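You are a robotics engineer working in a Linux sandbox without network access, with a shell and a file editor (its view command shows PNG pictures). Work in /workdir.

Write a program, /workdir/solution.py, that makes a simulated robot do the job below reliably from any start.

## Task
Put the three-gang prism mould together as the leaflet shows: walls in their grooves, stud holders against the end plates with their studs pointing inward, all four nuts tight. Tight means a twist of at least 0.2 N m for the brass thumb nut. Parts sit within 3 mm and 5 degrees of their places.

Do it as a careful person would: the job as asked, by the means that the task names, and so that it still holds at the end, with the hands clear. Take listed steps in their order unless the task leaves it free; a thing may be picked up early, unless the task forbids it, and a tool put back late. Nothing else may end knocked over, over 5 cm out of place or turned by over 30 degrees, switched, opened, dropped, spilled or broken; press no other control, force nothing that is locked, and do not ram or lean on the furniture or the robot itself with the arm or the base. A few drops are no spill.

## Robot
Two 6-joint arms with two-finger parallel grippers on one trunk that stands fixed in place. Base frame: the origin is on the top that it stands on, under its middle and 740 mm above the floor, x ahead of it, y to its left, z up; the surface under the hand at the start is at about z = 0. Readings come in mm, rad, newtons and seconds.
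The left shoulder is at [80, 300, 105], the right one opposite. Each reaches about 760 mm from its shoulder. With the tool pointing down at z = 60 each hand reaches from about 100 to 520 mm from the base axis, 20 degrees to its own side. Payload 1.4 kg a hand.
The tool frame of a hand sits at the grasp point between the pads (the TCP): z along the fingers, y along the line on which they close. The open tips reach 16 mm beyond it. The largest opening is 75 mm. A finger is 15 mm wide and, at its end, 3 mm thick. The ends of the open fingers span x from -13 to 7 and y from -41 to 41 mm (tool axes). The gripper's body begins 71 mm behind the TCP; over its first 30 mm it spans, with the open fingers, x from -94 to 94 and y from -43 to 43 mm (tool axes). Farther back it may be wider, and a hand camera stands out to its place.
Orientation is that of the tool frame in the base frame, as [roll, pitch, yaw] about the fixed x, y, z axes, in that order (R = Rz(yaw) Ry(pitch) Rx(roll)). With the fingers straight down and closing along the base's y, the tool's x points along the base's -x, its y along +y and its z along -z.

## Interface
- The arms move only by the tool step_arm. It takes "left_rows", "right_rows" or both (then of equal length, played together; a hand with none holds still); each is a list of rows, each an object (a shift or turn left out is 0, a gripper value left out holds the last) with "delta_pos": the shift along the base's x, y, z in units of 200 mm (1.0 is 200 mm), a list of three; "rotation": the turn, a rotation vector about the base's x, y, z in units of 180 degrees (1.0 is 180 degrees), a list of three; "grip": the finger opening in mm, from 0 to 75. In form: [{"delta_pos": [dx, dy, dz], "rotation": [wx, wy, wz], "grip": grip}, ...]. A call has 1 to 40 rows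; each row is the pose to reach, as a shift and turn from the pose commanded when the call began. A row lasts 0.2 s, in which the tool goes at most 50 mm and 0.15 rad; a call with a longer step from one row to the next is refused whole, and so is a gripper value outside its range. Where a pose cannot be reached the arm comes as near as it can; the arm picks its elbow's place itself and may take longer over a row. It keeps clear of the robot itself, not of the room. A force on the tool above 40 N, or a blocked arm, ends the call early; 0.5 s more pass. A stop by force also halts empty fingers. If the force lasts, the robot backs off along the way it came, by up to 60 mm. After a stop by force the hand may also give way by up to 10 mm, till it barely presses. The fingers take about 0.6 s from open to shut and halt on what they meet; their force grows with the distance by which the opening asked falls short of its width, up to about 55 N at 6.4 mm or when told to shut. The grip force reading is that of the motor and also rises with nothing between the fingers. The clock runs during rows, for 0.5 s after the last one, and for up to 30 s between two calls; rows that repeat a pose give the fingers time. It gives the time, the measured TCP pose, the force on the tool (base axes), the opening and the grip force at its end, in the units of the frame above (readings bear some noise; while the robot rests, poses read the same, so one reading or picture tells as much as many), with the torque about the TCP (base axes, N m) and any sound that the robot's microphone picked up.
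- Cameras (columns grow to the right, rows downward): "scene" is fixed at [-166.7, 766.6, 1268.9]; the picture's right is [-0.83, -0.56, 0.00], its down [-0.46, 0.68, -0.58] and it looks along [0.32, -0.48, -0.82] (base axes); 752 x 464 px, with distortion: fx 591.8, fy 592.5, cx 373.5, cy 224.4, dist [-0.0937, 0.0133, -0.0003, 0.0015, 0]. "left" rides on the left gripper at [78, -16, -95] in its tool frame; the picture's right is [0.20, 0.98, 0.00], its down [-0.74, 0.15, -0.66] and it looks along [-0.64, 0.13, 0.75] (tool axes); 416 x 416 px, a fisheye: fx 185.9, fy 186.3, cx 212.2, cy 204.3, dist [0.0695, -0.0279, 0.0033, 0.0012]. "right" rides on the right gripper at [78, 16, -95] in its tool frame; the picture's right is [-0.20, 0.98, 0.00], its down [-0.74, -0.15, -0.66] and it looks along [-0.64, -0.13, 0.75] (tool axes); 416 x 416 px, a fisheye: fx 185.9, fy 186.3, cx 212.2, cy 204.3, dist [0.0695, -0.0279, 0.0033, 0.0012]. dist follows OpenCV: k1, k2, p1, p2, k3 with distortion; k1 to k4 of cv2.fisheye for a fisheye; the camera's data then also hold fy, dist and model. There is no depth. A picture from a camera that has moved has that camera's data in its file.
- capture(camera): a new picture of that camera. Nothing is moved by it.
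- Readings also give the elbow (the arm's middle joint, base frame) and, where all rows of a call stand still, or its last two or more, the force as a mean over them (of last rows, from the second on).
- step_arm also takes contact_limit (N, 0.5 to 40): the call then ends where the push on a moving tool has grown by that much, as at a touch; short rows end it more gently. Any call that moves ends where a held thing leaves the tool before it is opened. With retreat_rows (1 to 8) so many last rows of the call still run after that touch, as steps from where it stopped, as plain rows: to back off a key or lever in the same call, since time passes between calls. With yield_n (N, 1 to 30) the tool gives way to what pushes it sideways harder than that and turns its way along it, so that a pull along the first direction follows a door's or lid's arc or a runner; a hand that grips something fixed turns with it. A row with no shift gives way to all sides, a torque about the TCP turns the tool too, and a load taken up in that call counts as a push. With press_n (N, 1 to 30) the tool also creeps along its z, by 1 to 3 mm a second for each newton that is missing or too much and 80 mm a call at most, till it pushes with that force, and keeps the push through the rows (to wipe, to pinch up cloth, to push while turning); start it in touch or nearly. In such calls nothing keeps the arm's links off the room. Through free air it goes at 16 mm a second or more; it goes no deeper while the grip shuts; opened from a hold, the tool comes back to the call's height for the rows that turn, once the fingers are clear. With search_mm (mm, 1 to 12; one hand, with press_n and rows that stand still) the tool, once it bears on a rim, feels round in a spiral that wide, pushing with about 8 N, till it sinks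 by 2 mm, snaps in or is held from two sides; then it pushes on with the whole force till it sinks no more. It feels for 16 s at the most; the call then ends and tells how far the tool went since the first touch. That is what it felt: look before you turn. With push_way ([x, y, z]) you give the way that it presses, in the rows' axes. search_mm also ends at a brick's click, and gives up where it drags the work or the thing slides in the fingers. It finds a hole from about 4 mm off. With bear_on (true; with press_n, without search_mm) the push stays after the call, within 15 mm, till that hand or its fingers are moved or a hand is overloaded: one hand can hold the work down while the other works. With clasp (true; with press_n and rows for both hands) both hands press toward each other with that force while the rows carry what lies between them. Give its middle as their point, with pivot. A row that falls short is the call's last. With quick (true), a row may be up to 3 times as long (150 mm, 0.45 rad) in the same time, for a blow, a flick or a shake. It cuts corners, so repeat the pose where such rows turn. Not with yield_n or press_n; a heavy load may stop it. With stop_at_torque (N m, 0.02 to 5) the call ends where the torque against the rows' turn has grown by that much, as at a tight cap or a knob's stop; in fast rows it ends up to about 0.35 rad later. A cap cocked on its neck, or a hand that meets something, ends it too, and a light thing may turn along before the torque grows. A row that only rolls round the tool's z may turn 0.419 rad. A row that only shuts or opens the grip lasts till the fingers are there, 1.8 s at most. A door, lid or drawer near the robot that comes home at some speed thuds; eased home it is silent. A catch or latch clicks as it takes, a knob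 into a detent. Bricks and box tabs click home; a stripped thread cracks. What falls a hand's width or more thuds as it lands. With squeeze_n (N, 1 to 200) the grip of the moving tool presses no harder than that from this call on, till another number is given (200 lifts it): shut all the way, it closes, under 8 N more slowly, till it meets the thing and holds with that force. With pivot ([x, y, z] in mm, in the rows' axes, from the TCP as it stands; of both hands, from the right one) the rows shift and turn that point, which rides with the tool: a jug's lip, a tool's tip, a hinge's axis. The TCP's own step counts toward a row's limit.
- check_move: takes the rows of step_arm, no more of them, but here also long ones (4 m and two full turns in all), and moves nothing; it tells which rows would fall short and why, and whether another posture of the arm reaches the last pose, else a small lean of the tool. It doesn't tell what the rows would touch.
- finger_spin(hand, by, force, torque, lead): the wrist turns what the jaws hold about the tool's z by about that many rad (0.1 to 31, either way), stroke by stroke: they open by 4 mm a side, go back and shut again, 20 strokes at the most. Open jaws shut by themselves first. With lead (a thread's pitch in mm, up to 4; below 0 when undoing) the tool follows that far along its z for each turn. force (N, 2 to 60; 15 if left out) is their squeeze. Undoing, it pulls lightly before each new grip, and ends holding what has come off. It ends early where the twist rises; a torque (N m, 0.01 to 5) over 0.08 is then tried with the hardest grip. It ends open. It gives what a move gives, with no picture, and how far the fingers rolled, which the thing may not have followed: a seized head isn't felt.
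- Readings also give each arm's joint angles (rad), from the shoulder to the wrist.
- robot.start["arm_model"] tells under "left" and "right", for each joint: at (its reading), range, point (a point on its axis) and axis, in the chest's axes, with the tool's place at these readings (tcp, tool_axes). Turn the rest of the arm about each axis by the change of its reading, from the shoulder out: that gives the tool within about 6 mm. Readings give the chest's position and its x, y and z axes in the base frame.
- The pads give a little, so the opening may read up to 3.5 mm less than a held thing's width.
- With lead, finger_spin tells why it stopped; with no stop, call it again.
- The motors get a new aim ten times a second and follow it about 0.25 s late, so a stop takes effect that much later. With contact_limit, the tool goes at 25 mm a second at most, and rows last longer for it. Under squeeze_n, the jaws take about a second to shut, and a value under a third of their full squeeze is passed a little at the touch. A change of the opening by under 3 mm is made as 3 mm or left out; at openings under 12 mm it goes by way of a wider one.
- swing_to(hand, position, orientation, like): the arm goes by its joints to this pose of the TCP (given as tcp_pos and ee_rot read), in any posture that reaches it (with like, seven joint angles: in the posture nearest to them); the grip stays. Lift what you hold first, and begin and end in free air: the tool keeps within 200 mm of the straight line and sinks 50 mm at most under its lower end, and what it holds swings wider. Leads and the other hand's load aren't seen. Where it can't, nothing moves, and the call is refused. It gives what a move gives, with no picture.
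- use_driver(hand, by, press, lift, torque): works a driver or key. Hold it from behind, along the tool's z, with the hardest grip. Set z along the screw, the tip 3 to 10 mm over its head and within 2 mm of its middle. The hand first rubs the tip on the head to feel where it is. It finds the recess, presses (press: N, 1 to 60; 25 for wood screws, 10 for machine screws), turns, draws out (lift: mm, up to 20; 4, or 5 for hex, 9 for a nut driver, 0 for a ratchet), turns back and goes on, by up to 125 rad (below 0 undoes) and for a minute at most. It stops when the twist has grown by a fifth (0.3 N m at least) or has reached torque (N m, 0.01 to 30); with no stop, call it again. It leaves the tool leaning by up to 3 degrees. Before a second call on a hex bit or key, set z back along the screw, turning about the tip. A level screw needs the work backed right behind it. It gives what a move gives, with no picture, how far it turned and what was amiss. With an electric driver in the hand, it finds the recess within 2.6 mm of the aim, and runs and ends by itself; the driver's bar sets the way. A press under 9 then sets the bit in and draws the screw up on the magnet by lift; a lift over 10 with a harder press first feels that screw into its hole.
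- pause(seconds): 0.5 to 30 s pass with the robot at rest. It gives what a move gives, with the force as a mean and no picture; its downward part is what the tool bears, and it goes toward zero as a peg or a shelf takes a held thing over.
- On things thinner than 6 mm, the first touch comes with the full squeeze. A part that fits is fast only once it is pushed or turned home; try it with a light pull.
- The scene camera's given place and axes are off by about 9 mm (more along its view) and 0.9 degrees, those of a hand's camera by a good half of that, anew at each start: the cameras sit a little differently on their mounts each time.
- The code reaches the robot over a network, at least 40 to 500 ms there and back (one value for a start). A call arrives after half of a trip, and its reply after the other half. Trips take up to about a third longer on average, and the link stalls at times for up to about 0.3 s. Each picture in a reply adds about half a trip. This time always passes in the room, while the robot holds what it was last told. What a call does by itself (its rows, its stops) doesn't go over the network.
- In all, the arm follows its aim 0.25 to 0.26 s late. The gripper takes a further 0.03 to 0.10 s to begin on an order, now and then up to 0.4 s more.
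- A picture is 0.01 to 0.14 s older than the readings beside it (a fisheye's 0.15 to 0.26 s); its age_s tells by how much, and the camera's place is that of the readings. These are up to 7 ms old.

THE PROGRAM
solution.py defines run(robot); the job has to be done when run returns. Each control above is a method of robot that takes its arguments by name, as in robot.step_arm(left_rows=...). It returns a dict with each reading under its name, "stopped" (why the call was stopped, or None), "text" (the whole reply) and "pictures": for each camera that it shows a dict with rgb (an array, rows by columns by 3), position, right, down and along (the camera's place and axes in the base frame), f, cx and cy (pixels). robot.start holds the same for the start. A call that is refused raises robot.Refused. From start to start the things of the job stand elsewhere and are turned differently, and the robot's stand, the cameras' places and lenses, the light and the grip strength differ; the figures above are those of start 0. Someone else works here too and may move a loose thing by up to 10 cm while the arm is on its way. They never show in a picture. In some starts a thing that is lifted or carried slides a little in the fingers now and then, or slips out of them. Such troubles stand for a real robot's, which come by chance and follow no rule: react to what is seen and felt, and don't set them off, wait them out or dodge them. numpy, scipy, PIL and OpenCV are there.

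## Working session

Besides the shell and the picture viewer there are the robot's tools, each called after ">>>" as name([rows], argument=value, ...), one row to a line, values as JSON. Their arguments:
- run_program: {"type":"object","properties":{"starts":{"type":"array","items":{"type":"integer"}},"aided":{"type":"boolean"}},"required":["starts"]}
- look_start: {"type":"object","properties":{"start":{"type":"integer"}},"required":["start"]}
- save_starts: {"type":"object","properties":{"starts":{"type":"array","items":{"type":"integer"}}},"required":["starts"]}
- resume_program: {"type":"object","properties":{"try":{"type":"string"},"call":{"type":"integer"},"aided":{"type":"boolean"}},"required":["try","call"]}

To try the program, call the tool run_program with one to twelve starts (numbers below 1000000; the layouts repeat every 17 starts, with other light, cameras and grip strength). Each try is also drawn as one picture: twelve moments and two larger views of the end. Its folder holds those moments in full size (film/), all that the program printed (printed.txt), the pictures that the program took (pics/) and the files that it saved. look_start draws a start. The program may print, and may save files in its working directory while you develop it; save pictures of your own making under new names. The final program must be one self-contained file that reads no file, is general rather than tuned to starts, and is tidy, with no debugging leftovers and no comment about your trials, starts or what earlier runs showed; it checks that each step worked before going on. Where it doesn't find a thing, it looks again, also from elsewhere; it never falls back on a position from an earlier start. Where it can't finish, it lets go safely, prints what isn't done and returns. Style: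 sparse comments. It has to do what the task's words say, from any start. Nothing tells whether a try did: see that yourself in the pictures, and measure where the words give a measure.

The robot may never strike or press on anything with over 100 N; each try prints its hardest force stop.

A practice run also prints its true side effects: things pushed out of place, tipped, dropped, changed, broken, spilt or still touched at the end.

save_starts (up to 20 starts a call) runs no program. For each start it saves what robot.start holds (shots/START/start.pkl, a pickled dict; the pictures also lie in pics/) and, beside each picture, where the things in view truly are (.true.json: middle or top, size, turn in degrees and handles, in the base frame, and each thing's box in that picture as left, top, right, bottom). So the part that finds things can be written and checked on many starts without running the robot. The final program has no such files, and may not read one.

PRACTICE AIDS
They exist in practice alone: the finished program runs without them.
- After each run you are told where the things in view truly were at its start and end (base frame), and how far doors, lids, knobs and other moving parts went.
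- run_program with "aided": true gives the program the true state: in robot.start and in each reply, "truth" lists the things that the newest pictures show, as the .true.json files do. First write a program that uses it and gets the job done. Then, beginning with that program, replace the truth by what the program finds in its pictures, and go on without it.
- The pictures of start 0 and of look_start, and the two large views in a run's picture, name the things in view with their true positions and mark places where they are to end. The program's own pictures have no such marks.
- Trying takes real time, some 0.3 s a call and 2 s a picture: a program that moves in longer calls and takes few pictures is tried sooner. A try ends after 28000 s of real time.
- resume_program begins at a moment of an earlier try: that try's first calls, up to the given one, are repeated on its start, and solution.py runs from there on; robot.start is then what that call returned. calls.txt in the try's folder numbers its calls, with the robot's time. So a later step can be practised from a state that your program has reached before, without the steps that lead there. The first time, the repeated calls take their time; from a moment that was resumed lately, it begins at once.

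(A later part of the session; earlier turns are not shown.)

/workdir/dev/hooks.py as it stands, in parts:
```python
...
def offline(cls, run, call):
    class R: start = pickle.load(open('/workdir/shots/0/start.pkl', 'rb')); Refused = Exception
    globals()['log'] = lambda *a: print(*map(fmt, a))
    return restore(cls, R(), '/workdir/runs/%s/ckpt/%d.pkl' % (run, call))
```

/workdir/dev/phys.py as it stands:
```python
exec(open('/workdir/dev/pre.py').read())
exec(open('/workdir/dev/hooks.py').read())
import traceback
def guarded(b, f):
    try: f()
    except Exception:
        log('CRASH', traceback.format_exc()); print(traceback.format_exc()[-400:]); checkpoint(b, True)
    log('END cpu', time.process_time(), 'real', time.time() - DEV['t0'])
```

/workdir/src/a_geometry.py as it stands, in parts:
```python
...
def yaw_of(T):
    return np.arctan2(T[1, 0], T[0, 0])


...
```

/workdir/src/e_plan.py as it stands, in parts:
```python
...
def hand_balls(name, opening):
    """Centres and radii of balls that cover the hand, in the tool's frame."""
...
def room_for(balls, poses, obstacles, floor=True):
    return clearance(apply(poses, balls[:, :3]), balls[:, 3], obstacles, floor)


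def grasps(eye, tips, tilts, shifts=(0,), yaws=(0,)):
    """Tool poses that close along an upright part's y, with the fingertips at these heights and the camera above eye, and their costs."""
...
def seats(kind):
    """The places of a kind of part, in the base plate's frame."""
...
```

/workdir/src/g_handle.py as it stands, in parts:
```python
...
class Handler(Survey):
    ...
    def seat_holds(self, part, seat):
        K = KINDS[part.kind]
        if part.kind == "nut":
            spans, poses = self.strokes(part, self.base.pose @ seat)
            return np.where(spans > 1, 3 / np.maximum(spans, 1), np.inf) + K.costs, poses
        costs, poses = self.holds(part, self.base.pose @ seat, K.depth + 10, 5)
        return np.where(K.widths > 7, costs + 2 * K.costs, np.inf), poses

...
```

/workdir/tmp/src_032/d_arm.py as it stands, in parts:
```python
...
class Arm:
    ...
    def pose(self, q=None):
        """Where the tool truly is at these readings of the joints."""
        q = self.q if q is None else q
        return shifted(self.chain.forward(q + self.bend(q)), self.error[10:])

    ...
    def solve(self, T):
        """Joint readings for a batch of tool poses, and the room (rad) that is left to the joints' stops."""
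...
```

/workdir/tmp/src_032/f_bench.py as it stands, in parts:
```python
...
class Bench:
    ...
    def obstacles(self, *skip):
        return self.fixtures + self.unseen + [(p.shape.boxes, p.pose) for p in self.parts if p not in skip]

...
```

```bash
cd /workdir; for s in 41 46; do echo == $s; grep -E "PLAN|TROUBLE|RESULT|STOPPED|LOST|MOVED" runs/033_start$s/log.txt | cut -c1-200 | head -60; done
```

```text
== 41
[83 178s] PLAN end 2.11 left [274.76 419.52   0.  ] [-0.1   0.   -0.99] [405.89  46.68  10.  ] True [2.11 2.2 ]
[107 248s] RESULT end 0 0 [-0.55 -1.58 -1.28] [-0.66  0.72 -0.01]
[110 252s] PLAN end 6.51 left [429.05 494.59   0.  ] [-0.21  0.   -0.98] [260. -30.   0.] False [ inf 6.51]
[132 287s] PLAN end 1.42 right [262.51 -34.56   0.  ] [ 0.1   0.   -0.99] [ 385.33 -142.21   10.  ] True [1.42]
[158 332s] RESULT end 0 0 [-0.21 -0.79  0.09] [-0.84 -0.32  0.34]
[161 335s] PLAN wall 7.91 left [469.09 272.78   0.  ] [-0.31  0.   -0.95] [470.17 -55.89  10.  ] True [7.95 7.96 7.92 7.91 8.37 8.38 8.4 ]
[185 378s] RESULT wall 0 0 [ 1.04 -0.6  11.18] [-0.72  0.74 -0.01]
[189 390s] RESULT wall 0 1 [ 2.64 -0.66  8.9 ] [-0.97 -0.75  0.21]
[193 401s] RESULT wall 0 2 [ 1.04 -0.67  9.67] [-0.53  0.03  0.28]
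[209 427s] RESULT wall 1 0 [-2.1  -3.54 33.92] [ 0.36  3.81 -0.88]
[213 438s] RESULT wall 1 1 [-0.66 -1.15 12.74] [-2.09  1.34 -0.18]
[217 449s] RESULT wall 1 2 [ 0.93 -1.14  9.06] [-1.16 -0.84 -0.19]
[221 460s] RESULT wall 1 3 [ 0.22 -0.15 10.38] [-0.35  0.51  0.26]
[233 481s] RESULT wall 2 0 [ 0.65 -0.41 11.62] [-0.7   1.44  0.25]
[237 492s] RESULT wall 2 1 [ 2.27 -0.57  8.55] [-0.99 -0.74  0.15]
[241 503s] RESULT wall 2 2 [ 0.73 -0.43  9.82] [-0.85  0.19  0.19]
[257 529s] RESULT wall 3 0 [ 2.34 -0.24  9.35] [-0.4   0.29  0.47]
[261 540s] RESULT wall 3 1 [ 1.47 -0.25  8.35] [-0.21 -0.26  0.36]
[262 543s] TROUBLE the wall does not go in
[272 561s] PLAN wall 9.34 left [251.45 288.22   0.  ] [-0.31  0.   -0.95] [470.17 -55.89  10.  ] True [ 9.34  9.98 10.68 10.9 ]
[299 608s] RESULT wall 0 0 [ 1.85 -0.02 11.88] [0.44 1.18 0.42]
[303 619s] RESULT wall 0 1 [ 2.3  -0.35  9.84] [-0.71 -0.54  0.46]
[307 630s] RESULT wall 0 2 [ 0.85 -0.2  10.61] [-0.    0.23  0.43]
[319 651s] RESULT wall 1 0 [ 1.37 -0.4  11.5 ] [-0.36  0.76  0.33]
[323 662s] RESULT wall 1 1 [ 1.2  -0.57  9.4 ] [-1.01 -0.73  0.29]
[327 673s] RESULT wall 1 2 [ 0.35 -0.5  10.87] [-0.53  0.4   0.33]
[337 692s] RESULT wall 2 0 [ 1.02 -0.47 12.08] [-0.12  1.03  0.22]
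[341 703s] RESULT wall 2 1 [ 1.32 -0.5   9.71] [-0.88 -0.49  0.24]
[345 714s] RESULT wall 2 2 [ 0.53 -0.33 10.61] [-0.05  0.12  0.23]
[357 735s] RESULT wall 3 0 [ 1.65 -0.5  11.11] [-0.2   0.34  0.19]
[361 746s] RESULT wall 3 1 [ 2.11 -0.58 10.23] [-1.03 -0.62  0.37]
[362 750s] TROUBLE the wall does not go in
[371 767s] PLAN wall 9.15 left [143.49  22.     0.  ] [-0.31  0.   -0.95] [470.17 -55.89  10.  ] True [ 9.15 10.79 12.25 12.67]
[396 806s] RESULT wall 0 0 [ 1.65 -0.6   9.99] [-0.57  0.79  0.29]
[400 816s] RESULT wall 0 1 [ 1.46 -0.82  8.01] [-0.92 -0.66  0.22]
[410 835s] RESULT wall 1 0 [ 1.41 -0.71 10.54] [-1.15  0.7   0.19]
[414 846s] RESULT wall 1 1 [ 2.31 -0.9   8.05] [-0.86 -0.77  0.2 ]
[418 858s] RESULT wall 1 2 [ 0.92 -0.63  9.97] [-0.47  0.53  0.19]
[428 876s] RESULT wall 2 0 [ 1.64 -0.92  8.78] [-0.46  0.2   0.07]
[432 887s] RESULT wall 2 1 [ 1.61 -0.85  8.36] [-1.03 -0.2   0.32]
[448 914s] RESULT wall 3 0 [ 1.62 -1.17 10.04] [-0.25  1.07  0.27]
[452 925s] RESULT wall 3 1 [ 1.16 -1.13  8.2 ] [-0.8  -0.02  0.24]
[453 928s] TROUBLE the wall does not go in
[464 946s] PLAN wall 14.79 left [334.92 251.38   0.  ] [ 0.  0. -1.] [290. 150.   0.] False [15.62 16.02 17.25 18.54 14.79 15.66]
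[484 975s] PLAN wall 13.56 left [289.5  148.05   0.  ] [-0.31  0.   -0.95] [470.17 -55.89  10.  ] True [13.56 17.99 19.06 18.97]
[505 1007s] RESULT wall 0 0 [ 0.19 -0.89  1.06] [-0.27  0.9   0.12]
[508 1010s] PLAN wall 5.43 left [135.97  27.77   0.  ] [ 0.41  0.   -0.91] [420.46 -50.47  10.  ] True [5.43 5.47 5.43]
[531 1050s] RESULT wall 0 0 [-6.92 -1.64 22.09] [-0.06 13.57  0.88]
[535 1062s] RESULT wall 0 1 [-14.28  -2.5   20.72] [-1.38 13.23 -0.79]
[548 1083s] TROUBLE the wall cannot be set in as it is held
[558 1104s] PLAN wall 4.35 right [173.3   53.95   0.  ] [ 0.21  0.   -0.98] [420.46 -50.47  10.  ] True [4.35 7.59 8.44]
[584 1146s] RESULT wall 0 0 [ 1.01 -0.94  0.6 ] [-0.85 -0.88  0.37]
[587 1150s] PLAN wall 2.44 left [319.   419.99   0.  ] [ 0.21  0.   -0.98] [370.76 -45.06  10.  ] True [2.44 2.48]
[611 1192s] RESULT wall 0 0 [-1.47 -0.39  0.7 ] [-0.47  1.32 -0.19]
[614 1196s] PLAN wall 1.63 left [380.87 244.64   0.  ] [ 0.1   0.   -0.99] [321.05 -39.65  10.  ] True [1.63]
[635 1230s] RESULT wall 0 0 [-0.57 -0.32 -0.47] [-0.49  0.62 -0.14]
[638 1233s] PLAN holder 5.56 right [ 328.02 -273.7     8.  ] [-0.41  0.   -0.91] [452.95  16.91  10.  ] True [ inf 5.56  inf  inf 5.59  inf]
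[642 1243s] PLAN holder 5.59 right [ 260.28 -399.32    8.  ] [-0.41  0.   -0.91] [452.95  16.91  10.  ] True [ inf  inf  inf  inf 5.59 7.01]
[664 1279s] RESULT holder 0 0 [ 4.99 -1.23  0.24] [-1.54 -1.1   0.23]
[679 1301s] PLAN holder 3.90 right [ 262.26 -336.62    8.  ] [-0.31  0.   -0.95] [403.24  22.32  10.  ] True [inf inf inf inf 3.9]
== 46
[96 202s] PLAN end 1.51 left [248.28 406.42   0.  ] [-0.1   0.   -0.99] [409.54  68.99  10.  ] True [1.52 1.51]
[118 269s] RESULT end 0 0 [ 0.1  -1.98 -1.25] [-0.56  0.49 -0.27]
[121 273s] PLAN end 7.04 left [263.98 468.33   0.  ] [-0.1   0.   -0.99] [170. -60.   0.] False [ inf 7.04]
[143 306s] PLAN end 2.22 right [170.88 -58.63   0.  ] [ 0.21  0.   -0.98] [ 411.48 -121.     10.  ] True [2.22]
[170 352s] RESULT end 0 0 [ 0.03 -1.06 -0.04] [-0.31 -0.85  0.3 ]
[173 356s] PLAN wall 11.65 left [229.83 122.59   0.  ] [ 0.1   0.   -0.99] [170.  90.   0.] False [12.7  12.69 12.71 12.88 11.65 12.02 12.05]
[194 393s] PLAN wall 7.68 right [172.01  86.32   0.  ] [-0.31  0.   -0.95] [485.51 -25.24  10.  ] True [ 7.68 12.69 12.71 12.88]
[222 437s] RESULT wall 0 0 [-0.78 -0.17 10.01] [-0.17 -0.07 -0.1 ]
[226 447s] RESULT wall 0 1 [-1.94 -0.36  7.82] [-0.35  1.28 -0.  ]
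[230 458s] RESULT wall 0 2 [-1.   -0.48 11.46] [-1.52 -0.46 -0.17]
[240 476s] RESULT wall 1 0 [-0.35 -0.21 10.78] [ 0.07 -1.01 -0.52]
[244 487s] RESULT wall 1 1 [-1.28 -0.31  8.49] [-0.37  0.5  -0.23]
[248 497s] RESULT wall 1 2 [-0.55  0.14  7.99] [ 1.1   0.43 -0.04]
[258 516s] RESULT wall 2 0 [ 0.17 -0.05  9.53] [ 0.5  -0.49  0.02]
[262 526s] RESULT wall 2 1 [-2.13 -0.66  9.16] [-1.45  0.4  -0.16]
[272 545s] RESULT wall 3 0 [-2.06 -0.44  9.91] [-0.45 -0.19 -0.14]
[276 556s] RESULT wall 3 1 [-2.42 -0.36  8.28] [-0.58  0.73 -0.21]
[277 559s] TROUBLE the wall does not go in
[288 583s] PLAN wall 11.41 right [ 168.78 -480.14    0.  ] [-0.31  0.   -0.95] [485.51 -25.24  10.  ] True [14.82 11.41 15.45 14.56]
[313 625s] RESULT wall 0 0 [-2.51 -0.49  9.14] [-0.36 -0.35 -0.04]
[317 636s] RESULT wall 0 1 [-2.68 -0.38  7.69] [-0.19  0.45 -0.21]
[327 654s] RESULT wall 1 0 [-1.82 -0.57  8.74] [-0.15 -0.34  0.14]
[331 664s] RESULT wall 1 1 [-2.63 -0.35  6.92] [-0.04  0.88 -0.19]
[343 685s] RESULT wall 2 0 [-1.95 -0.7   9.24] [-0.64 -0.42  0.01]
[347 696s] RESULT wall 2 1 [-2.45 -0.74  8.05] [-0.64  0.26 -0.22]
[363 721s] RESULT wall 3 0 [ 0.16 -0.53 10.53] [ 0.03 -1.35 -0.06]
[367 732s] RESULT wall 3 1 [-1.43 -0.5   7.19] [-0.18  0.83 -0.15]
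[371 742s] RESULT wall 3 2 [-2.26 -0.82  9.02] [-0.98 -0.23 -0.13]
[372 746s] TROUBLE the wall does not go in
[383 764s] PLAN wall 13.47 right [174.78  95.94   0.  ] [-0.31  0.   -0.95] [485.51 -25.24  10.  ] True [18.49 19.97 13.47 18.96]
[410 801s] RESULT wall 0 0 [-1.16 -0.52  7.97] [-0.01 -0.46 -0.  ]
[414 811s] RESULT wall 0 1 [-2.3  -0.68  5.45] [-0.09  1.32  0.02]
[418 822s] RESULT wall 0 2 [-1.53 -0.95  8.37] [-1.53 -0.05 -0.11]
[430 842s] RESULT wall 1 0 [-0.45 -0.69  8.67] [-0.68 -0.24 -0.05]
[434 853s] RESULT wall 1 1 [-0.59 -0.62  7.28] [-0.55  0.5  -0.08]
[444 872s] RESULT wall 2 0 [-1.79 -0.41  7.56] [-0.55 -0.07 -0.14]
[448 882s] RESULT wall 2 1 [-2.15 -0.63  6.33] [-0.59  1.   -0.06]
[458 901s] RESULT wall 3 0 [-1.91 -0.68  7.19] [-0.4   0.15  0.16]
[462 911s] RESULT wall 3 1 [-2.1  -0.71  6.07] [0.02 0.5  0.02]
[463 914s] TROUBLE the wall does not go in
[468 926s] LOST bar [ 277.89 -533.85    0.  ]
[468 926s] TROUBLE the place for the wall is not free
[484 960s] PLAN wall 18.56 right [ 229.36 -484.37    0.  ] [-0.31  0.   -0.95] [485.51 -25.24  10.  ] True [20.67 20.01 18.56 25.12 19.28]
[512 1004s] RESULT wall 0 0 [-1.01 -0.41 -0.3 ] [-0.09 -0.7  -0.04]
[515 1007s] PLAN wall 3.57 left [304.01 203.87   0.  ] [ 0.31  0.   -0.95] [435.51 -25.75  10.  ] True [3.57 3.59 3.73]
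[543 1052s] RESULT wall 0 0 [-1.12 -0.58  1.02] [-0.68  0.51 -0.01]
[546 1055s] PLAN wall 2.18 left [381.66 208.34   0.  ] [ 0.21  0.   -0.98] [385.51 -26.26  10.  ] True [2.18 2.34]
[571 1090s] RESULT wall 0 0 [-0.55  0.33  0.77] [-0.36  1.07 -0.32]
[574 1093s] PLAN wall 1.59 left [494.39 270.99   0.  ] [ 0.1   0.   -0.99] [335.51 -26.77  10.  ] True [1.59]
[599 1132s] RESULT wall 0 0 [ 1.12 -0.06 -0.2 ] [ 0.24 -0.14  0.08]
[602 1135s] PLAN holder 7.29 right [ 391.26 -304.53    8.  ] [ 0.21  0.   -0.98] [170. -90.   0.] False [8.3  8.3   inf  inf  inf 8.37 7.41 7.41 7.29]
[625 1176s] PLAN holder 2.54 left [171.28 -88.9    0.  ] [-0.21  0.   -0.98] [459.79  45.    10.  ] True [2.54 8.3  8.3   inf 8.37  inf]
[651 1223s] RESULT holder 0 0 [ 2.89 -2.63  3.04] [0.54 0.39 0.42]
[655 1233s] RESULT holder 0 1 [ 2.57 -3.05  3.65] [-1.57  0.67  0.29]
[670 1254s] PLAN holder 5.64 right [ 320.73 -298.44    8.  ] [-0.41  0.   -0.91] [409.79  44.49  10.  ] True [5.64 5.64  inf 5.74  inf]
[692 1294s] RESULT holder 0 0 [ 2.72 -1.45  0.57] [-0.67 -0.39 -0.23]
[707 1315s] PLAN holder 3.91 right [ 315.9  -358.07    8.  ] [-0.31  0.   -0.95] [359.79  43.98  10.  ] True [3.91  inf 4.06  inf]
[730 1353s] RESULT holder 0 0 [ 1.91 -1.18  1.42] [-1.53 -0.37 -0.38]
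[741 1371s] PLAN holder 3.35 right [ 444.69 -204.75    0.  ] [ 0.21  0.   -0.98] [461.22 -96.    10.  ] True [3.35  inf 3.86]
[759 1392s] TROUBLE there is no room to turn a stud holder over its bay
```

```bash
cd /workdir; cat dev/hooks.py; cat dev/pre.py; cat dev/raw.py; cat dev/mock.py; cat tmp/ed.py; ls dev
```

```text
# development hooks: logging, annotated pictures, checkpoints
import os, pickle, time, re
cv2.setNumThreads(1)
np.set_printoptions(precision=2, suppress=True, linewidth=200, legacy='1.25')
DEV = dict(calls=0, t=0.0, n=0, t0=time.time(), trace=[])
def fmt(a): return '%.2f' % a if isinstance(a, (float, np.floating)) else str(a)
def log(*a):
    with open('log.txt', 'a') as f: print('[%d %.0fs]' % (DEV['calls'], DEV['t']), *map(fmt, a), file=f)
def pack(view):
    d = {k: v for k, v in vars(view).items() if k not in ('image', 'fields', 'rgb', 'mask', 'clear', 'cache', 'open', 'colours', 'ridges', 'tints')}
    d['rgb'] = cv2.imencode('.png', view.rgb)[1]; d['mask'] = cv2.imencode('.png', view.mask)[1]; d['clear'] = cv2.imencode('.png', view.clear)[1]; d['open'] = cv2.imencode('.png', view.open)[1]; return d
def unpack(d):
    v = View.__new__(View); vars(v).update(d); v.rgb = cv2.imdecode(d['rgb'], 1); v.mask = cv2.imdecode(d['mask'], 0); v.clear = cv2.imdecode(d.get('clear', d['mask']), 0); v.hand = d.get('hand', []); v.open = cv2.imdecode(d.get('open', d['mask']), 0)
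    return v
def show(tag, view, *fits, parts=(), **extra):
    os.makedirs('dbg', exist_ok=True); DEV['n'] += 1
    name = 'dbg/%04d_%s' % (DEV['calls'], tag.replace(' ', '_'))
    while os.path.exists(name + '.jpg'): name += '+'
    im = up(view.rgb, 2)
    for f in fits:
        for k, e in enumerate(f.edges):
            if e.view is view: draw_fit(im, f, 2, k)
    draw_parts(im, view, list(parts), 2)
    label(im, name[4:] + ' ' + ' '.join('%.2f/%d' % (f.support, f.seen) for f in fits))
    cv2.imwrite(name + '.jpg', im, [cv2.IMWRITE_JPEG_QUALITY, 88])
    pickle.dump(dict(view=pack(view), fits=[dict(f.args, nudge=f.nudge) for f in fits], **extra), open(name + '.pkl', 'wb'))
_fit_init = Fit.__init__
def _init(self, views, parts, spread, pivot, others=(), **kw):
    _fit_init(self, views, parts, spread, pivot, others, **kw)
    name = lambda s: next((k for k, v in SHAPES.items() if v is s), None)
    self.args = dict(parts=[(name(s), T) for s, T in parts], spread=spread, pivot=pivot, others=[(name(s), T) for s, T in others], kw=kw)
Fit.__init__ = _init
class Spy:
    def __init__(s, robot): s._r = robot; s.start = robot.start; s.Refused = robot.Refused
    def __getattr__(s, k):
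        f = getattr(s._r, k)
        def call(**kw):
            o = f(**kw); DEV['calls'] += 1; DEV['t'] = o.get('t', DEV['t'])
            if o.get('truth'): DEV['truth'] = o['truth']
            if o.get('stopped'): log('STOPPED', o['stopped'])
            extra = [l for l in o.get('text', '').split('\n') if l and not re.match(r'(t:|left_|right_|chest |left joints|right joints|truth|picture|\[image)', l)]
            if extra and k != 'capture': log('TEXT', ' | '.join(extra)[:600])
            return o
        return call
def checkpoint(job, views=False):
    r = job.robot; job.robot = None
    for a in job.arms: a.robot = None
    import copy
    state = dict(calls=DEV['calls'], arms=[{k: v for k, v in vars(a).items() if k not in ('chain', 'part', 'reply', 'view')} for a in job.arms],
                 holds=[job.parts.index(a.part) if a.part else None for a in job.arms],
                 parts=[{k: v for k, v in vars(p).items() if k != 'shape'} for p in job.parts],
                 model=DEV['model'], views=[pack(v) for v in job.views] if views else [], rest={k: v for k, v in vars(job).items() if k not in ('robot', 'arms', 'parts', 'base', 'leaflet', 'sightings', 'views')})
    os.makedirs('ckpt', exist_ok=True); pickle.dump(state, open('ckpt/%d.pkl' % DEV['calls'], 'wb'))
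    job.robot = r
    for a in job.arms: a.robot = r
    log('CHECKPOINT', DEV['calls'])
def restore(cls, robot, path):
    st = pickle.load(open(path, 'rb')); robot.start = dict(robot.start, **st['model']); DEV['model'] = st['model']
    job = cls(robot); DEV['calls'] = st['calls']; job.unseen = []; vars(job).update(st['rest']); job.views = [unpack(d) for d in st.get('views', [])]
    for d in st['parts']:
        p = Part(d['kind'], d['pose']); vars(p).update(d); job.parts.append(p)
    job.base = [p for p in job.parts if p.kind == 'base'][0]; job.leaflet = [p for p in job.parts if p.kind == 'leaflet'][0]
    for a, d, h in zip(job.arms, st['arms'], st['holds']):
        vars(a).update(d); a.robot = robot; a.view = View(pickle.load(open('/workdir/shots/0/start.pkl', 'rb'))['pictures'][a.name]); mask_hand(a.view, a.mount, 75); a.part = None if h is None else job.parts[h]
    return job
def remember(robot): DEV['model'] = {k: v for k, v in robot.start.items() if k not in ('pictures', 'truth', 'text')}
def truth_world(job, things):
    for k, T, t in truth_parts(things):
        if k == 'base' and T[1, 0] < 0: T = T @ frame(turn=Z * np.pi)
        job.parts.append(Part(k, T))
    job.base = [p for p in job.parts if p.kind == 'base'][0]
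    job.parts.append(Part('leaflet', job.base.pose @ frame((0, -125, 0), Z * np.pi) @ frame(turn=X * 60 * DEG) @ frame((0, 150, 0))))

def resume(cls, robot, run, call):
    b = restore(cls, Spy(robot), '/workdir/runs/%s/ckpt/%d.pkl' % (run, call))
    for a in b.arms: a.note(robot.start)
    return b
def refit(path, k=0, **kw):
    d = pickle.load(open(path, 'rb')); v = unpack(d['view']); f = d['fits'][k]; S = lambda l: [(SHAPES[n], T) for n, T in l]
    return v, Fit([v], S(f['parts']), f['spread'], f['pivot'], S(f['others']), **dict(f['kw'], **kw)), d
def offline(cls, run, call):
    class R: start = pickle.load(open('/workdir/shots/0/start.pkl', 'rb')); Refused = Exception
    globals()['log'] = lambda *a: print(*map(fmt, a))
    return restore(cls, R(), '/workdir/runs/%s/ckpt/%d.pkl' % (run, call))
import os; os.environ["OMP_NUM_THREADS"]=os.environ["OPENBLAS_NUM_THREADS"]="1"
import sys,pickle,time,glob,json; sys.path.insert(0,'/workdir/dev')
from load import load; load(globals())
exec(open('/workdir/dev/viz.py').read())
np.set_printoptions(precision=2,suppress=True,linewidth=200)
def nominal(n):
    s=1 if n=='right' else -1
    al=unit(np.array([-.643,-.133*s,.7545])); ri=unit(np.array([-.203*s,.979,0])); ri=unit(ri-al*(al@ri))
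    return frame((78,16*s,-95),np.stack([ri,np.cross(al,ri),al],1))
def readpose(o,n): return frame(o[n+'_tcp_pos'],Rotation.from_euler('xyz',o[n+'_ee_rot']).as_matrix())
def fit_mount(pics,n):
    p=dict(pics[0]); p['rgb']=np.mean([q['rgb'] for q in pics],0); v=View(p); v.pose=nominal(n)
    f=Fit([v],[(finger_shape(75),np.eye(4))],prior(4.5,.3),(0,0,0),seek=6)
    return inv(f.moved(np.eye(4)))@nominal(n),f
# raw.py run cols scale y0,y1,x0,x1 name...   pictures without marks
exec(open('/workdir/dev/phys.py').read())
run,cols,sc=sys.argv[1],int(sys.argv[2]),float(sys.argv[3]); y0,y1,x0,x1=map(int,sys.argv[4].split(',')); ims=[]
for p in sys.argv[5:]:
    for f in sorted(glob.glob(f'/workdir/runs/{run}/dbg/{p}*.pkl'))[:1 if p.isdigit() else 99]:
        v=unpack(pickle.load(open(f,'rb'))['view']); ims.append(label(up(v.rgb[y0:y1,x0:x1],sc,0.7),os.path.basename(f)[:-4]))
tile(ims,cols,'/workdir/tmp/a.png'); print(len(ims))
# a kinematic stand-in for the robot, to catch slips in the code before a real try
exec(open('/workdir/dev/phys.py').read())
class Mock:
    Refused = type('Refused', (Exception,), {})
    def __init__(s, job): s.job = job; s.n = 0; s.rows = 0; s.q = {a.name: a.q.copy() for a in job.arms}; s.cmd = {a.name: a.chain.forward(a.aim) for a in job.arms}; s.w = {a.name: a.opening for a in job.arms}; s.stop = lambda a, g: g; s.trace = []
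    def reply(s):
        o = dict(stopped=None, text=''); s.n += 1
        for a in s.job.arms:
            T = a.chain.forward(s.q[a.name]); q = np.zeros(7); q[a.chain.used] = s.q[a.name]
            o.update({a.name + k: v for k, v in {'_tcp_pos': T[:3, 3], '_ee_rot': Rotation.from_matrix(T[:3, :3]).as_euler('xyz'), '_joint angles': q, '_gripper_width': s.w[a.name], '_contact_force': np.zeros(3), '_torque': np.zeros(3), '_grasp_force': 0}.items()})
        return o
    def go(s, a, T):
        s.cmd[a.name] = T; q = a.chain.inverse(T)[0]; q = q + a.torques(q, own=False) / STIFFNESS; d = a.drag(q)
        s.q[a.name] = np.clip(s.q[a.name], q - d, q + d); s.trace.append((a.name, a.pose(s.q[a.name]), s.w[a.name]))
    def step_arm(s, **kw):
        for a in s.job.arms:
            T0 = s.cmd[a.name]
            for r in kw.get(a.name + '_rows', []):
                s.rows += 1; s.go(a, nudged(T0, np.r_[np.array(r['delta_pos']) * 200, np.array(r['rotation']) * np.pi]))
                if 'grip' in r: s.w[a.name] = s.stop(a, r['grip'])
            if 'press_n' in kw and a.name + '_rows' in kw: s.go(a, shifted(s.cmd[a.name], -Z * s.sink(a)))
        return s.reply()
    def swing_to(s, hand, position, orientation, like):
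        s.go([a for a in s.job.arms if a.name == hand][0], frame(position, Rotation.from_euler('xyz', orientation).as_matrix())); return s.reply()
def mocked(run, call):
    b = offline(Job, run, call); m = Mock(b); b.robot = m
    for a in b.arms: a.robot = m; a.note(m.reply())
    globals()['checkpoint'] = lambda *a: 0; globals()['show'] = lambda *a, **k: 0
    b.look = lambda arm=None: None; b.review = lambda *a: True; b.sight = lambda arm, part, *a: part.pose; b.sight_mould = lambda *a, **k: b.base.pose
    def held(arm, view): arm.part.pose = arm.pose() @ arm.held; return True
    b.sight_held = held; b.inspect = lambda *a: None
    def stop(a, g):
        if g > 0: return g
        p = a.pose()[:3, 3]; near = min((x for x in b.parts if x.kind in KINDS), key=lambda x: np.linalg.norm(apply(x.pose, middle_of(x.kind)) - p))
        return 21.6 if a.opening == 0 and m.w[a.name] == 56 else KINDS[near.kind].widths[0]
    m.stop = stop
    def sink(a):
        T = a.pose() @ a.held; return apply(T, corners_of(a.part.kind))[:, 2].min() - (b.floor(T[None, :2, 3])[0] + dict(bar=40, nut=57).get(a.part.kind, 0))
    m.sink = sink
    return b, m
def sub(path, old, new):
    path='/workdir/src/'+path if not path.startswith(('dev','/')) else path
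    s=open(path).read()
    assert s.count(old)==1, (path, old, s.count(old))
    open(path,'w').write(s.replace(old,new))
def between(path, a, b, new):
    path='/workdir/src/'+path
    s=open(path).read(); i=s.index(a); j=s.index(b,i+1)
    open(path,'w').write(s[:i]+new+s[j:])
__pycache__
build.py
exp.py
full.sh
geo0.py
hooks.py
lg.sh
load.py
mock.py
phys.py
pre.py
raw.py
res.sh
sheet.py
truth.py
viz.py
```

```bash
cd /workdir; awk -F'[][ ]' '$2>=194 && $2<=232' runs/033_start46/log.txt | grep -vE "review|weighed" | cut -c1-220 | head -70; echo; awk -F'[][ ]' '$2>=484 && $2<=515' runs/033_start46/log.txt | grep -vE "review|weighed" | cut -c1-220 | head -60
```

```text
[194 393s]   reach [-0.4  -0.48 -0.09 -0.12 -0.02  0.01]
[194 393s] CHECKPOINT 194
[194 393s] PLAN wall 7.68 right [172.01  86.32   0.  ] [-0.31  0.   -0.95] [485.51 -25.24  10.  ] True [ 7.68 12.69 12.71 12.88]
[195 394s] route left 2 2.85
[196 398s] route right 2 7.88
[198 402s] sight wall [ 0.04 -0.05  1.88] [-0.02 -0.17 -0.  ] 0.98 69.85
[199 403s]   reach [-0.41 -2.89 -1.21 -0.47  0.33 -0.01]
[200 403s] sight wall [-0.08  0.22 -0.4 ] [ 0.   -0.08  0.16] 0.99 84.79
[203 408s]   reach [-1.1  -1.24  1.65  0.27 -0.16  0.31]
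[204 408s] sight wall [ 0.87  1.03 -1.45] [ 0.16 -0.1  -0.24] 0.99 81.13
[204 408s] before closing [-0.28 -0.27  0.19]
[205 409s] closed 9.90 57.80
[206 411s]   reach [ 2.33  2.77  3.08  0.86 -0.9  -0.1 ]
[207 411s] held [ 0.11 -0.37  0.69 -0.3   0.11 -0.05] 1.00 49.88 at [ 1.45  0.   30.93]
[207 411s] route right 4 1.50
[211 418s] held [-0.83 -0.32 -1.42 -0.31  0.25  0.07] 1.00 49.85 at [ 1.62 -0.21 31.62]
[211 418s] mould [ 0.01  2.14 -2.36] [-0.1   0.87  0.63] 0.92 384.50
[211 418s] OFFSET [-2.62  0.85  4.5 ] [-0.38 -0.49 -0.69] [-2.4 -1.2 -5.5]
[213 421s] held [-0.28  0.12 -0.57 -0.03  0.23  0.03] 0.99 49.83 at [ 0.75 -0.15 29.51]
[213 421s] mould [ 1.65 -1.8  -0.55] [-0.07  0.04 -0.23] 0.92 383.94
[213 421s] OFFSET [-0.44  6.19 48.95] [ 1.2  -0.14  0.1 ] [-1.  -0.6 -3.7]
[215 423s] held [-0.27  0.07 -0.44 -0.05  0.22  0.05] 0.99 49.85 at [ 0.59 -0.02 28.93]
[215 423s] mould [-0.4  -0.15 -0.51] [-0.01  0.07  0.03] 0.93 393.12
[215 423s] OFFSET [ 1.1  -1.66 43.71] [-0.59 -0.14 -0.16] [ 0.   0.2 -4.1]
[217 425s] held [-0.26  0.08 -0.47 -0.05  0.24  0.06] 0.99 49.84 at [ 0.59 -0.06 29.06]
[217 425s] mould [0.32 0.1  0.34] [-0.01 -0.03 -0.02] 0.94 391.29
[217 425s] OFFSET [ 0.75  0.77 43.51] [0.11 0.02 0.22] [-0.8  0.9 -3.8]
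[219 428s] held [-0.28  0.07 -0.46 -0.05  0.21  0.07] 0.99 49.84 at [ 0.61 -0.05 29.03]
[219 428s] mould [-0.15 -0.2  -0.27] [0.02 0.02 0.04] 0.92 386.70
[219 428s] OFFSET [-0.69  0.19 42.65] [ 0.01  0.13 -0.24] [ 0.1 -0.5 -3.3]
[222 437s] held [-0.31  0.12 -0.56 -0.06  0.14  0.19] 0.97 49.70 at [ 0.58 -0.05 29.04]
[222 437s] mould [-0.47 -0.44 -0.68] [-0.16 -0.14 -0.01] 0.93 401.42
[222 437s] OFFSET [-0.78 -0.17 10.01] [-0.17 -0.07 -0.1 ] [-1.8  0.8  0.4]
[222 437s] RESULT wall 0 0 [-0.78 -0.17 10.01] [-0.17 -0.07 -0.1 ]
[223 438s]   reach [ 0.23 -1.06  2.4   0.15 -0.38 -0.05]
[226 447s] held [-0.37  0.15 -0.68 -0.11  0.21  0.19] 0.98 49.77 at [ 0.51 -0.   28.94]
[226 447s] mould [-0.24  0.23  0.1 ] [ 0.04 -0.04 -0.03] 0.89 384.99
[226 447s] OFFSET [-1.94 -0.36  7.82] [-0.35  1.28 -0.  ] [0.3 0.5 0.9]
[226 447s] RESULT wall 0 1 [-1.94 -0.36  7.82] [-0.35  1.28 -0.  ]
[227 449s]   reach [-0.07  0.93 -1.17 -0.35  0.2   0.26]
[230 458s] held [-0.43  0.18 -0.73  0.01  0.18  0.11] 0.98 49.39 at [ 0.49  0.05 28.83]
[230 458s] mould [-0.2   0.2   0.16] [0.   0.03 0.02] 0.88 403.58
[230 458s] OFFSET [-1.   -0.48 11.46] [-1.52 -0.46 -0.17] [1.5 1.4 1.1]
[230 458s] RESULT wall 0 2 [-1.   -0.48 11.46] [-1.52 -0.46 -0.17]
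[231 461s]   reach [ 3.1   0.35 11.1   0.62 -1.86 -0.07]
[231 461s] route right 2 1.50

[484 960s] explore 9.20 15.00
[484 960s] found bar [ 362. -563.    0.]
[484 960s] PLAN wall 18.56 right [ 229.36 -484.37    0.  ] [-0.31  0.   -0.95] [485.51 -25.24  10.  ] True [20.67 20.01 18.56 25.12 19.28]
[485 963s] route right 2 7.88
[487 966s] sight wall [-0.14  0.04  0.39] [-0.25  0.08 -0.05] 0.99 78.62
[488 968s]   reach [ 0.93 -1.57  1.87 -0.54 -0.32 -0.34]
[489 968s] sight wall [ 0.81  0.76 -0.07] [-0.13  0.02  0.44] 1.00 84.14
[492 972s]   reach [ 1.2  -0.87  0.75 -0.01 -0.09  0.15]
[493 972s] sight wall [-0.2  -0.86 -1.97] [-0.22  0.02 -0.3 ] 0.98 76.69
[493 972s] before closing [ 1.   -1.65 -1.21]
[494 974s] closed 9.90 57.60
[495 976s]   reach [ 0.62 -1.15  0.98 -0.55 -0.25 -0.08]
[496 976s] held [ 0.08 -0.55  1.25 -0.27 -0.31  0.14] 1.00 44.77 at [-8.58  0.   38.63]
[496 976s] route right 4 1.50
[499 983s] held [-0.42 -0.15 -0.85 -0.09  0.04  0.09] 0.98 43.45 at [-8.7  -0.39 39.84]
[499 983s] mould [-0.49  1.19 -1.54] [0.04 0.17 0.28] 0.94 361.13
[499 983s] OFFSET [-0.43  7.78  2.14] [ 1.39 -0.39  0.33] [-10.2  -4.   -8.5]
[501 985s] held [-0.12  0.   -0.38 -0.05  0.07  0.06] 0.99 43.89 at [-8.97 -0.1  37.78]
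[501 985s] mould [ 0.24 -1.79 -0.56] [-0.    0.14 -0.05] 0.94 372.27
[501 985s] OFFSET [ 0.35  5.67 48.47] [0.74 0.23 0.22] [ 0.   0.6 -5.4]
[503 988s] held [-0.11 -0.02 -0.3  -0.07  0.07  0.07] 0.98 43.90 at [-9.05 -0.08 37.41]
[503 988s] mould [ 0.14 -0.15 -0.22] [ 0.01  0.12 -0.04] 0.91 388.49
[503 988s] OFFSET [-1.55 -1.47 44.67] [-0.35 -0.17 -0.42] [-0.2  0.8 -3.6]
[505 990s] held [-0.12  0.01 -0.35 -0.04  0.06  0.06] 0.98 43.85 at [-9.04 -0.09 37.49]
[505 990s] mould [0.32 0.13 0.27] [ 0.06 -0.03 -0.05] 0.93 382.93
[505 990s] OFFSET [ 1.62  1.04 44.12] [0.35 0.23 0.25] [-1.3 -0.7 -4. ]
[507 992s] held [-0.13 -0.   -0.35 -0.04  0.08  0.09] 0.98 43.85 at [-9.06 -0.07 37.44]
[507 992s] mould [-0.18  0.12 -0.52] [-0.01  0.01  0.1 ] 0.92 392.36
[507 992s] OFFSET [-1.15 -1.86 40.72] [ 0.02 -0.13 -0.21] [ 1.3  0.2 -4.9]
[509 995s] held [-0.15  0.   -0.39 -0.06  0.09  0.1 ] 0.99 43.64 at [-9.05 -0.09 37.44]
[509 995s] mould [ 0.42 -0.3   0.05] [-0.02  0.04 -0.05] 0.91 394.21
[509 995s] OFFSET [-0.58 -1.12 39.27] [ 0.04 -0.03 -0.09] [-2.4 -0.9 -3.9]
[512 1004s] held [-0.33 -0.06 -0.07 -0.06 -0.2   0.26] 0.97 43.70 at [-9.06 -0.08 37.41]
[512 1004s] mould [-0.73  0.03 -0.4 ] [-0.49 -0.15  0.09] 0.88 407.43
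[512 1004s] OFFSET [-1.01 -0.41 -0.3 ] [-0.09 -0.7  -0.04] [ 0.2  1.3 -0.9]
[512 1004s] RESULT wall 0 0 [-1.01 -0.41 -0.3 ] [-0.09 -0.7  -0.04]
[514 1007s]   reach [ 0.33  0.49  3.17  0.24 -0.52  0.03]
[515 1007s] mould [0.73 1.22 3.  ] [ 0.63 -0.25 -0.06] 0.89 404.41
[515 1007s] INSPECT wall [0.39 0.83 0.47] [ 0.09  0.01 -0.01] 0.99 62.34
[515 1007s] CHECKPOINT 515
[515 1007s] PLAN wall 3.57 left [304.01 203.87   0.  ] [ 0.31  0.   -0.95] [435.51 -25.75  10.  ] True [3.57 3.59 3.73]
```

```bash
cd /workdir; python3 dev/raw.py 033_start46 3 1.3 0,416,0,416 0218 0222 0226 0508 0512 0515
```

```text
4
```

View /workdir/tmp/a.png

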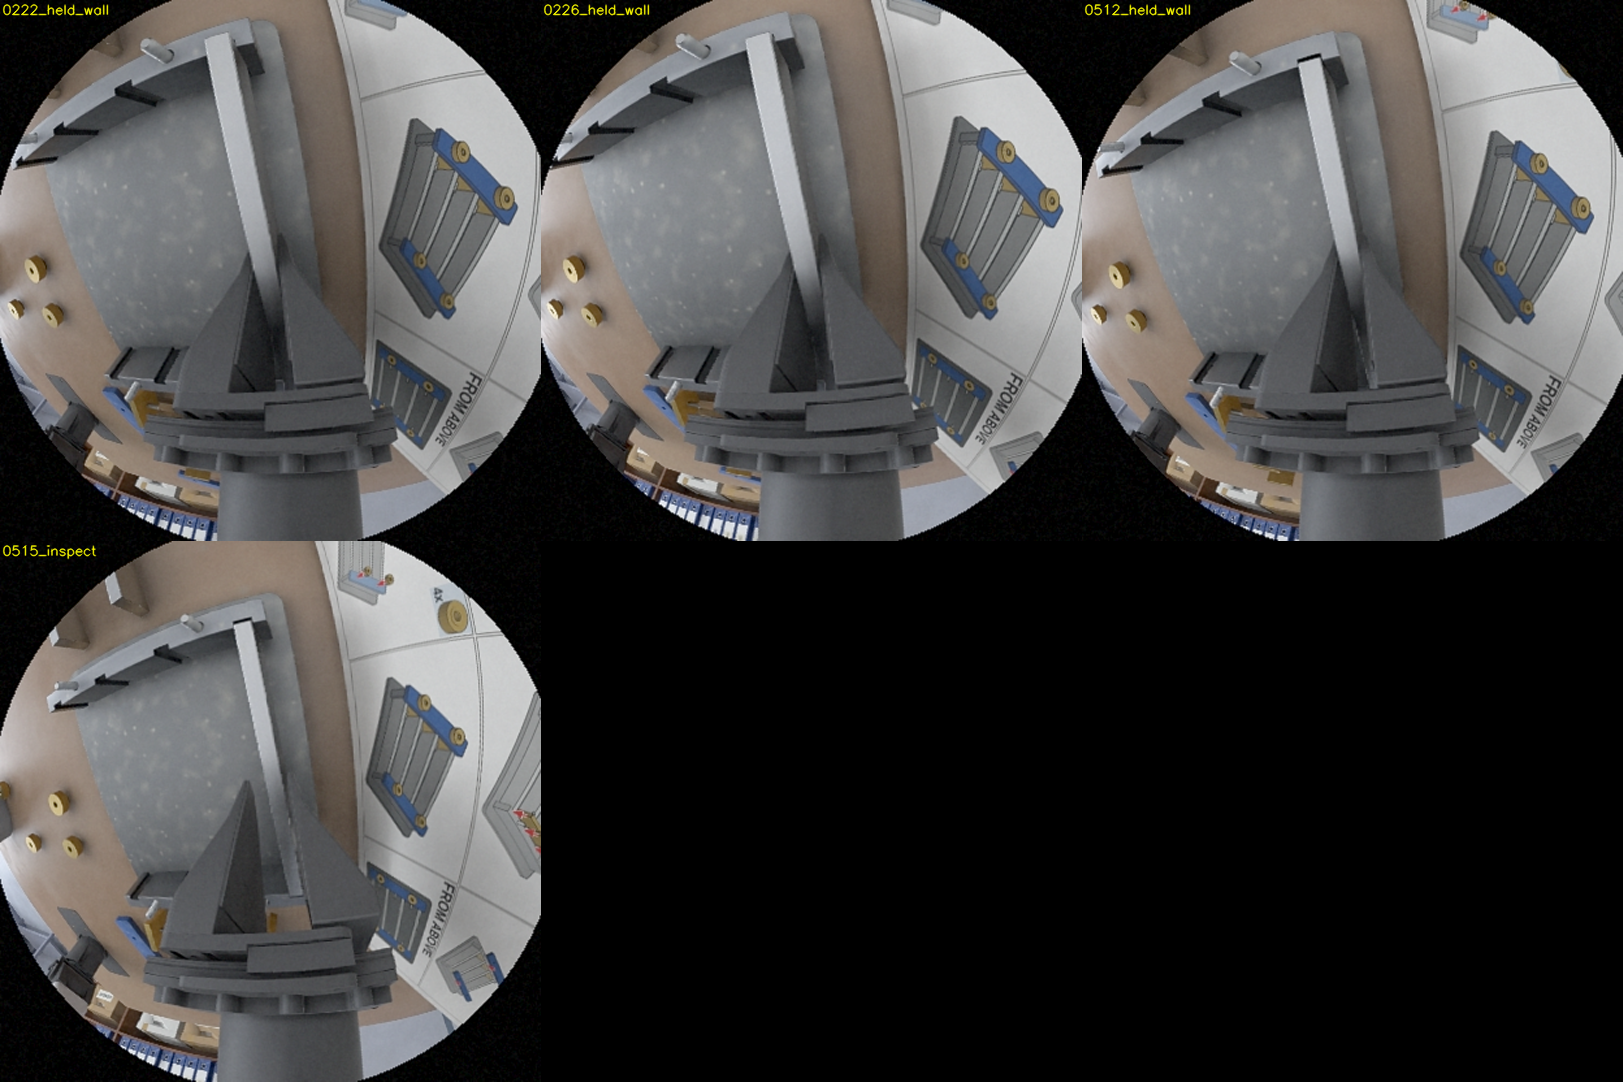

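```bash
cd /workdir; cat > tmp/t1.py <<'EOF'
exec(open('/workdir/dev/phys.py').read())
import itertools
for run,call in (('033_start46',194),('033_start41',161)):
    b=offline(Job,run,call)
    K=KINDS['wall']
    seat=seats('wall')[0]
    print('base',b.base.pose[:2,3],yaw_of(b.base.pose)/DEG,'leaflet',b.leaflet.pose[:3,3], (inv(b.base.pose)@b.leaflet.pose).round(2))
    part=[p for p in b.parts if p.kind=='wall'][0]
    there,goals=b.seat_holds(part,seat)
    for a in (0,1):
        for g in np.argsort(there[a])[:4]:
            if not np.isfinite(there[a,g]): continue
            T=goals[a,g]@K.grasps[g]; arm=b.arms[a]
            q,room=arm.solve(T)
            loc=inv(b.base.pose)@T
            print(arm.name,g,there[a,g].round(2),'tcp',loc[:3,3].round(1),'z',loc[:3,2].round(2),'x',loc[:3,0].round(2),'q',q.round(2),room.round(2),'clear',room_for(hand_balls(arm.name,10),T[None],b.obstacles(part)))
EOF
python3 tmp/t1.py
```

```text
base [410.51 -26.01] 90.5830217637004 leaflet [617.94 -25.37 134.13] [[  -1.      0.      0.01   -1.47]
 [   0.01   -0.5     0.87 -207.42]
 [   0.01    0.87    0.5   134.13]
 [   0.      0.      0.      1.  ]]
left 60 10.52 tcp [  5.5 -75.   48.4] z [-0.5   0.   -0.87] x [ 0.87 -0.   -0.5 ] q [ 0.62  0.87  0.88  1.03  1.18 -0.93] 0.44 clear [11.37]
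left 61 12.86 tcp [ 14.5 -75.   48.4] z [-0.5   0.   -0.87] x [ 0.87 -0.   -0.5 ] q [ 0.6   0.84  0.93  1.02  1.18 -0.94] 0.49 clear [18.16]
left 63 15.52 tcp [ 23.5 -75.   48.4] z [-0.5   0.   -0.87] x [ 0.87 -0.   -0.5 ] q [ 0.59  0.82  0.97  1.    1.17 -0.96] 0.53 clear [20.91]
right 37 6.19 tcp [-10.9 -75.   39.2] z [ 0.31 -0.   -0.95] x [ 0.95 -0.    0.31] q [0.37 0.81 1.13 1.18 1.27 1.92] 0.14 clear [4.7]
right 100 7.03 tcp [ -3.4 -75.   48.2] z [ 0.31 -0.   -0.95] x [ 0.95 -0.    0.31] q [0.38 0.82 1.08 1.22 1.27 1.94] 0.12 clear [8.91]
right 34 8.92 tcp [-19.2 -75.   39.1] z [ 0.21 -0.   -0.98] x [ 0.98 -0.    0.21] q [0.38 0.83 1.06 1.28 1.37 1.92] 0.13 clear [6.82]
right 39 9.14 tcp [-19.9 -75.   39.2] z [ 0.31 -0.   -0.95] x [ 0.95 -0.    0.31] q [0.35 0.79 1.16 1.18 1.26 1.9 ] 0.16 clear [1.]
base [395.61 -47.77] 83.78525570046023 leaflet [607.34 -25.94 135.48] [[  -0.99    0.07   -0.13   44.61]
 [  -0.15   -0.49    0.86 -208.12]
 [  -0.      0.87    0.5   135.48]
 [   0.      0.      0.      1.  ]]
left 37 6.41 tcp [ 10.9 -75.   39.2] z [-0.31 -0.   -0.95] x [-0.95 -0.    0.31] q [0.54 0.89 0.96 1.17 1.28 1.95] 0.11 clear [4.7]
left 100 7.19 tcp [  3.4 -75.   48.2] z [-0.31 -0.   -0.95] x [-0.95 -0.    0.31] q [0.55 0.91 0.9  1.21 1.28 1.97] 0.09 clear [8.91]
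left 39 9.31 tcp [ 19.9 -75.   39.2] z [-0.31 -0.   -0.95] x [-0.95 -0.    0.31] q [0.52 0.88 1.   1.16 1.28 1.93] 0.13 clear [1.]
left 102 9.8 tcp [ 12.4 -75.   48.2] z [-0.31 -0.   -0.95] x [-0.95 -0.    0.31] q [0.54 0.89 0.94 1.2  1.28 1.95] 0.11 clear [9.08]
right 5 2.82 tcp [ -1.9 -75.   39.6] z [ 0.31  0.   -0.95] x [-0.95 -0.   -0.31] q [ 0.5   0.78  1.07  1.14  1.25 -0.89] 0.4 clear [11.9]
right 0 4.26 tcp [ -2.4 -75.   39.6] z [ 0.41  0.   -0.91] x [-0.91 -0.   -0.41] q [ 0.47  0.71  1.2   1.02  1.16 -0.91] 0.51 clear [8.63]
right 6 5.58 tcp [-10.9 -75.   39.6] z [ 0.31  0.   -0.95] x [-0.95 -0.   -0.31] q [ 0.48  0.76  1.11  1.12  1.25 -0.91] 0.41 clear [11.9]
right 11 5.6 tcp [-10.2 -75.   39.4] z [ 0.21 -0.   -0.98] x [-0.98  0.   -0.21] q [ 0.52  0.84  0.97  1.24  1.34 -0.89] 0.29 clear [11.9]
```

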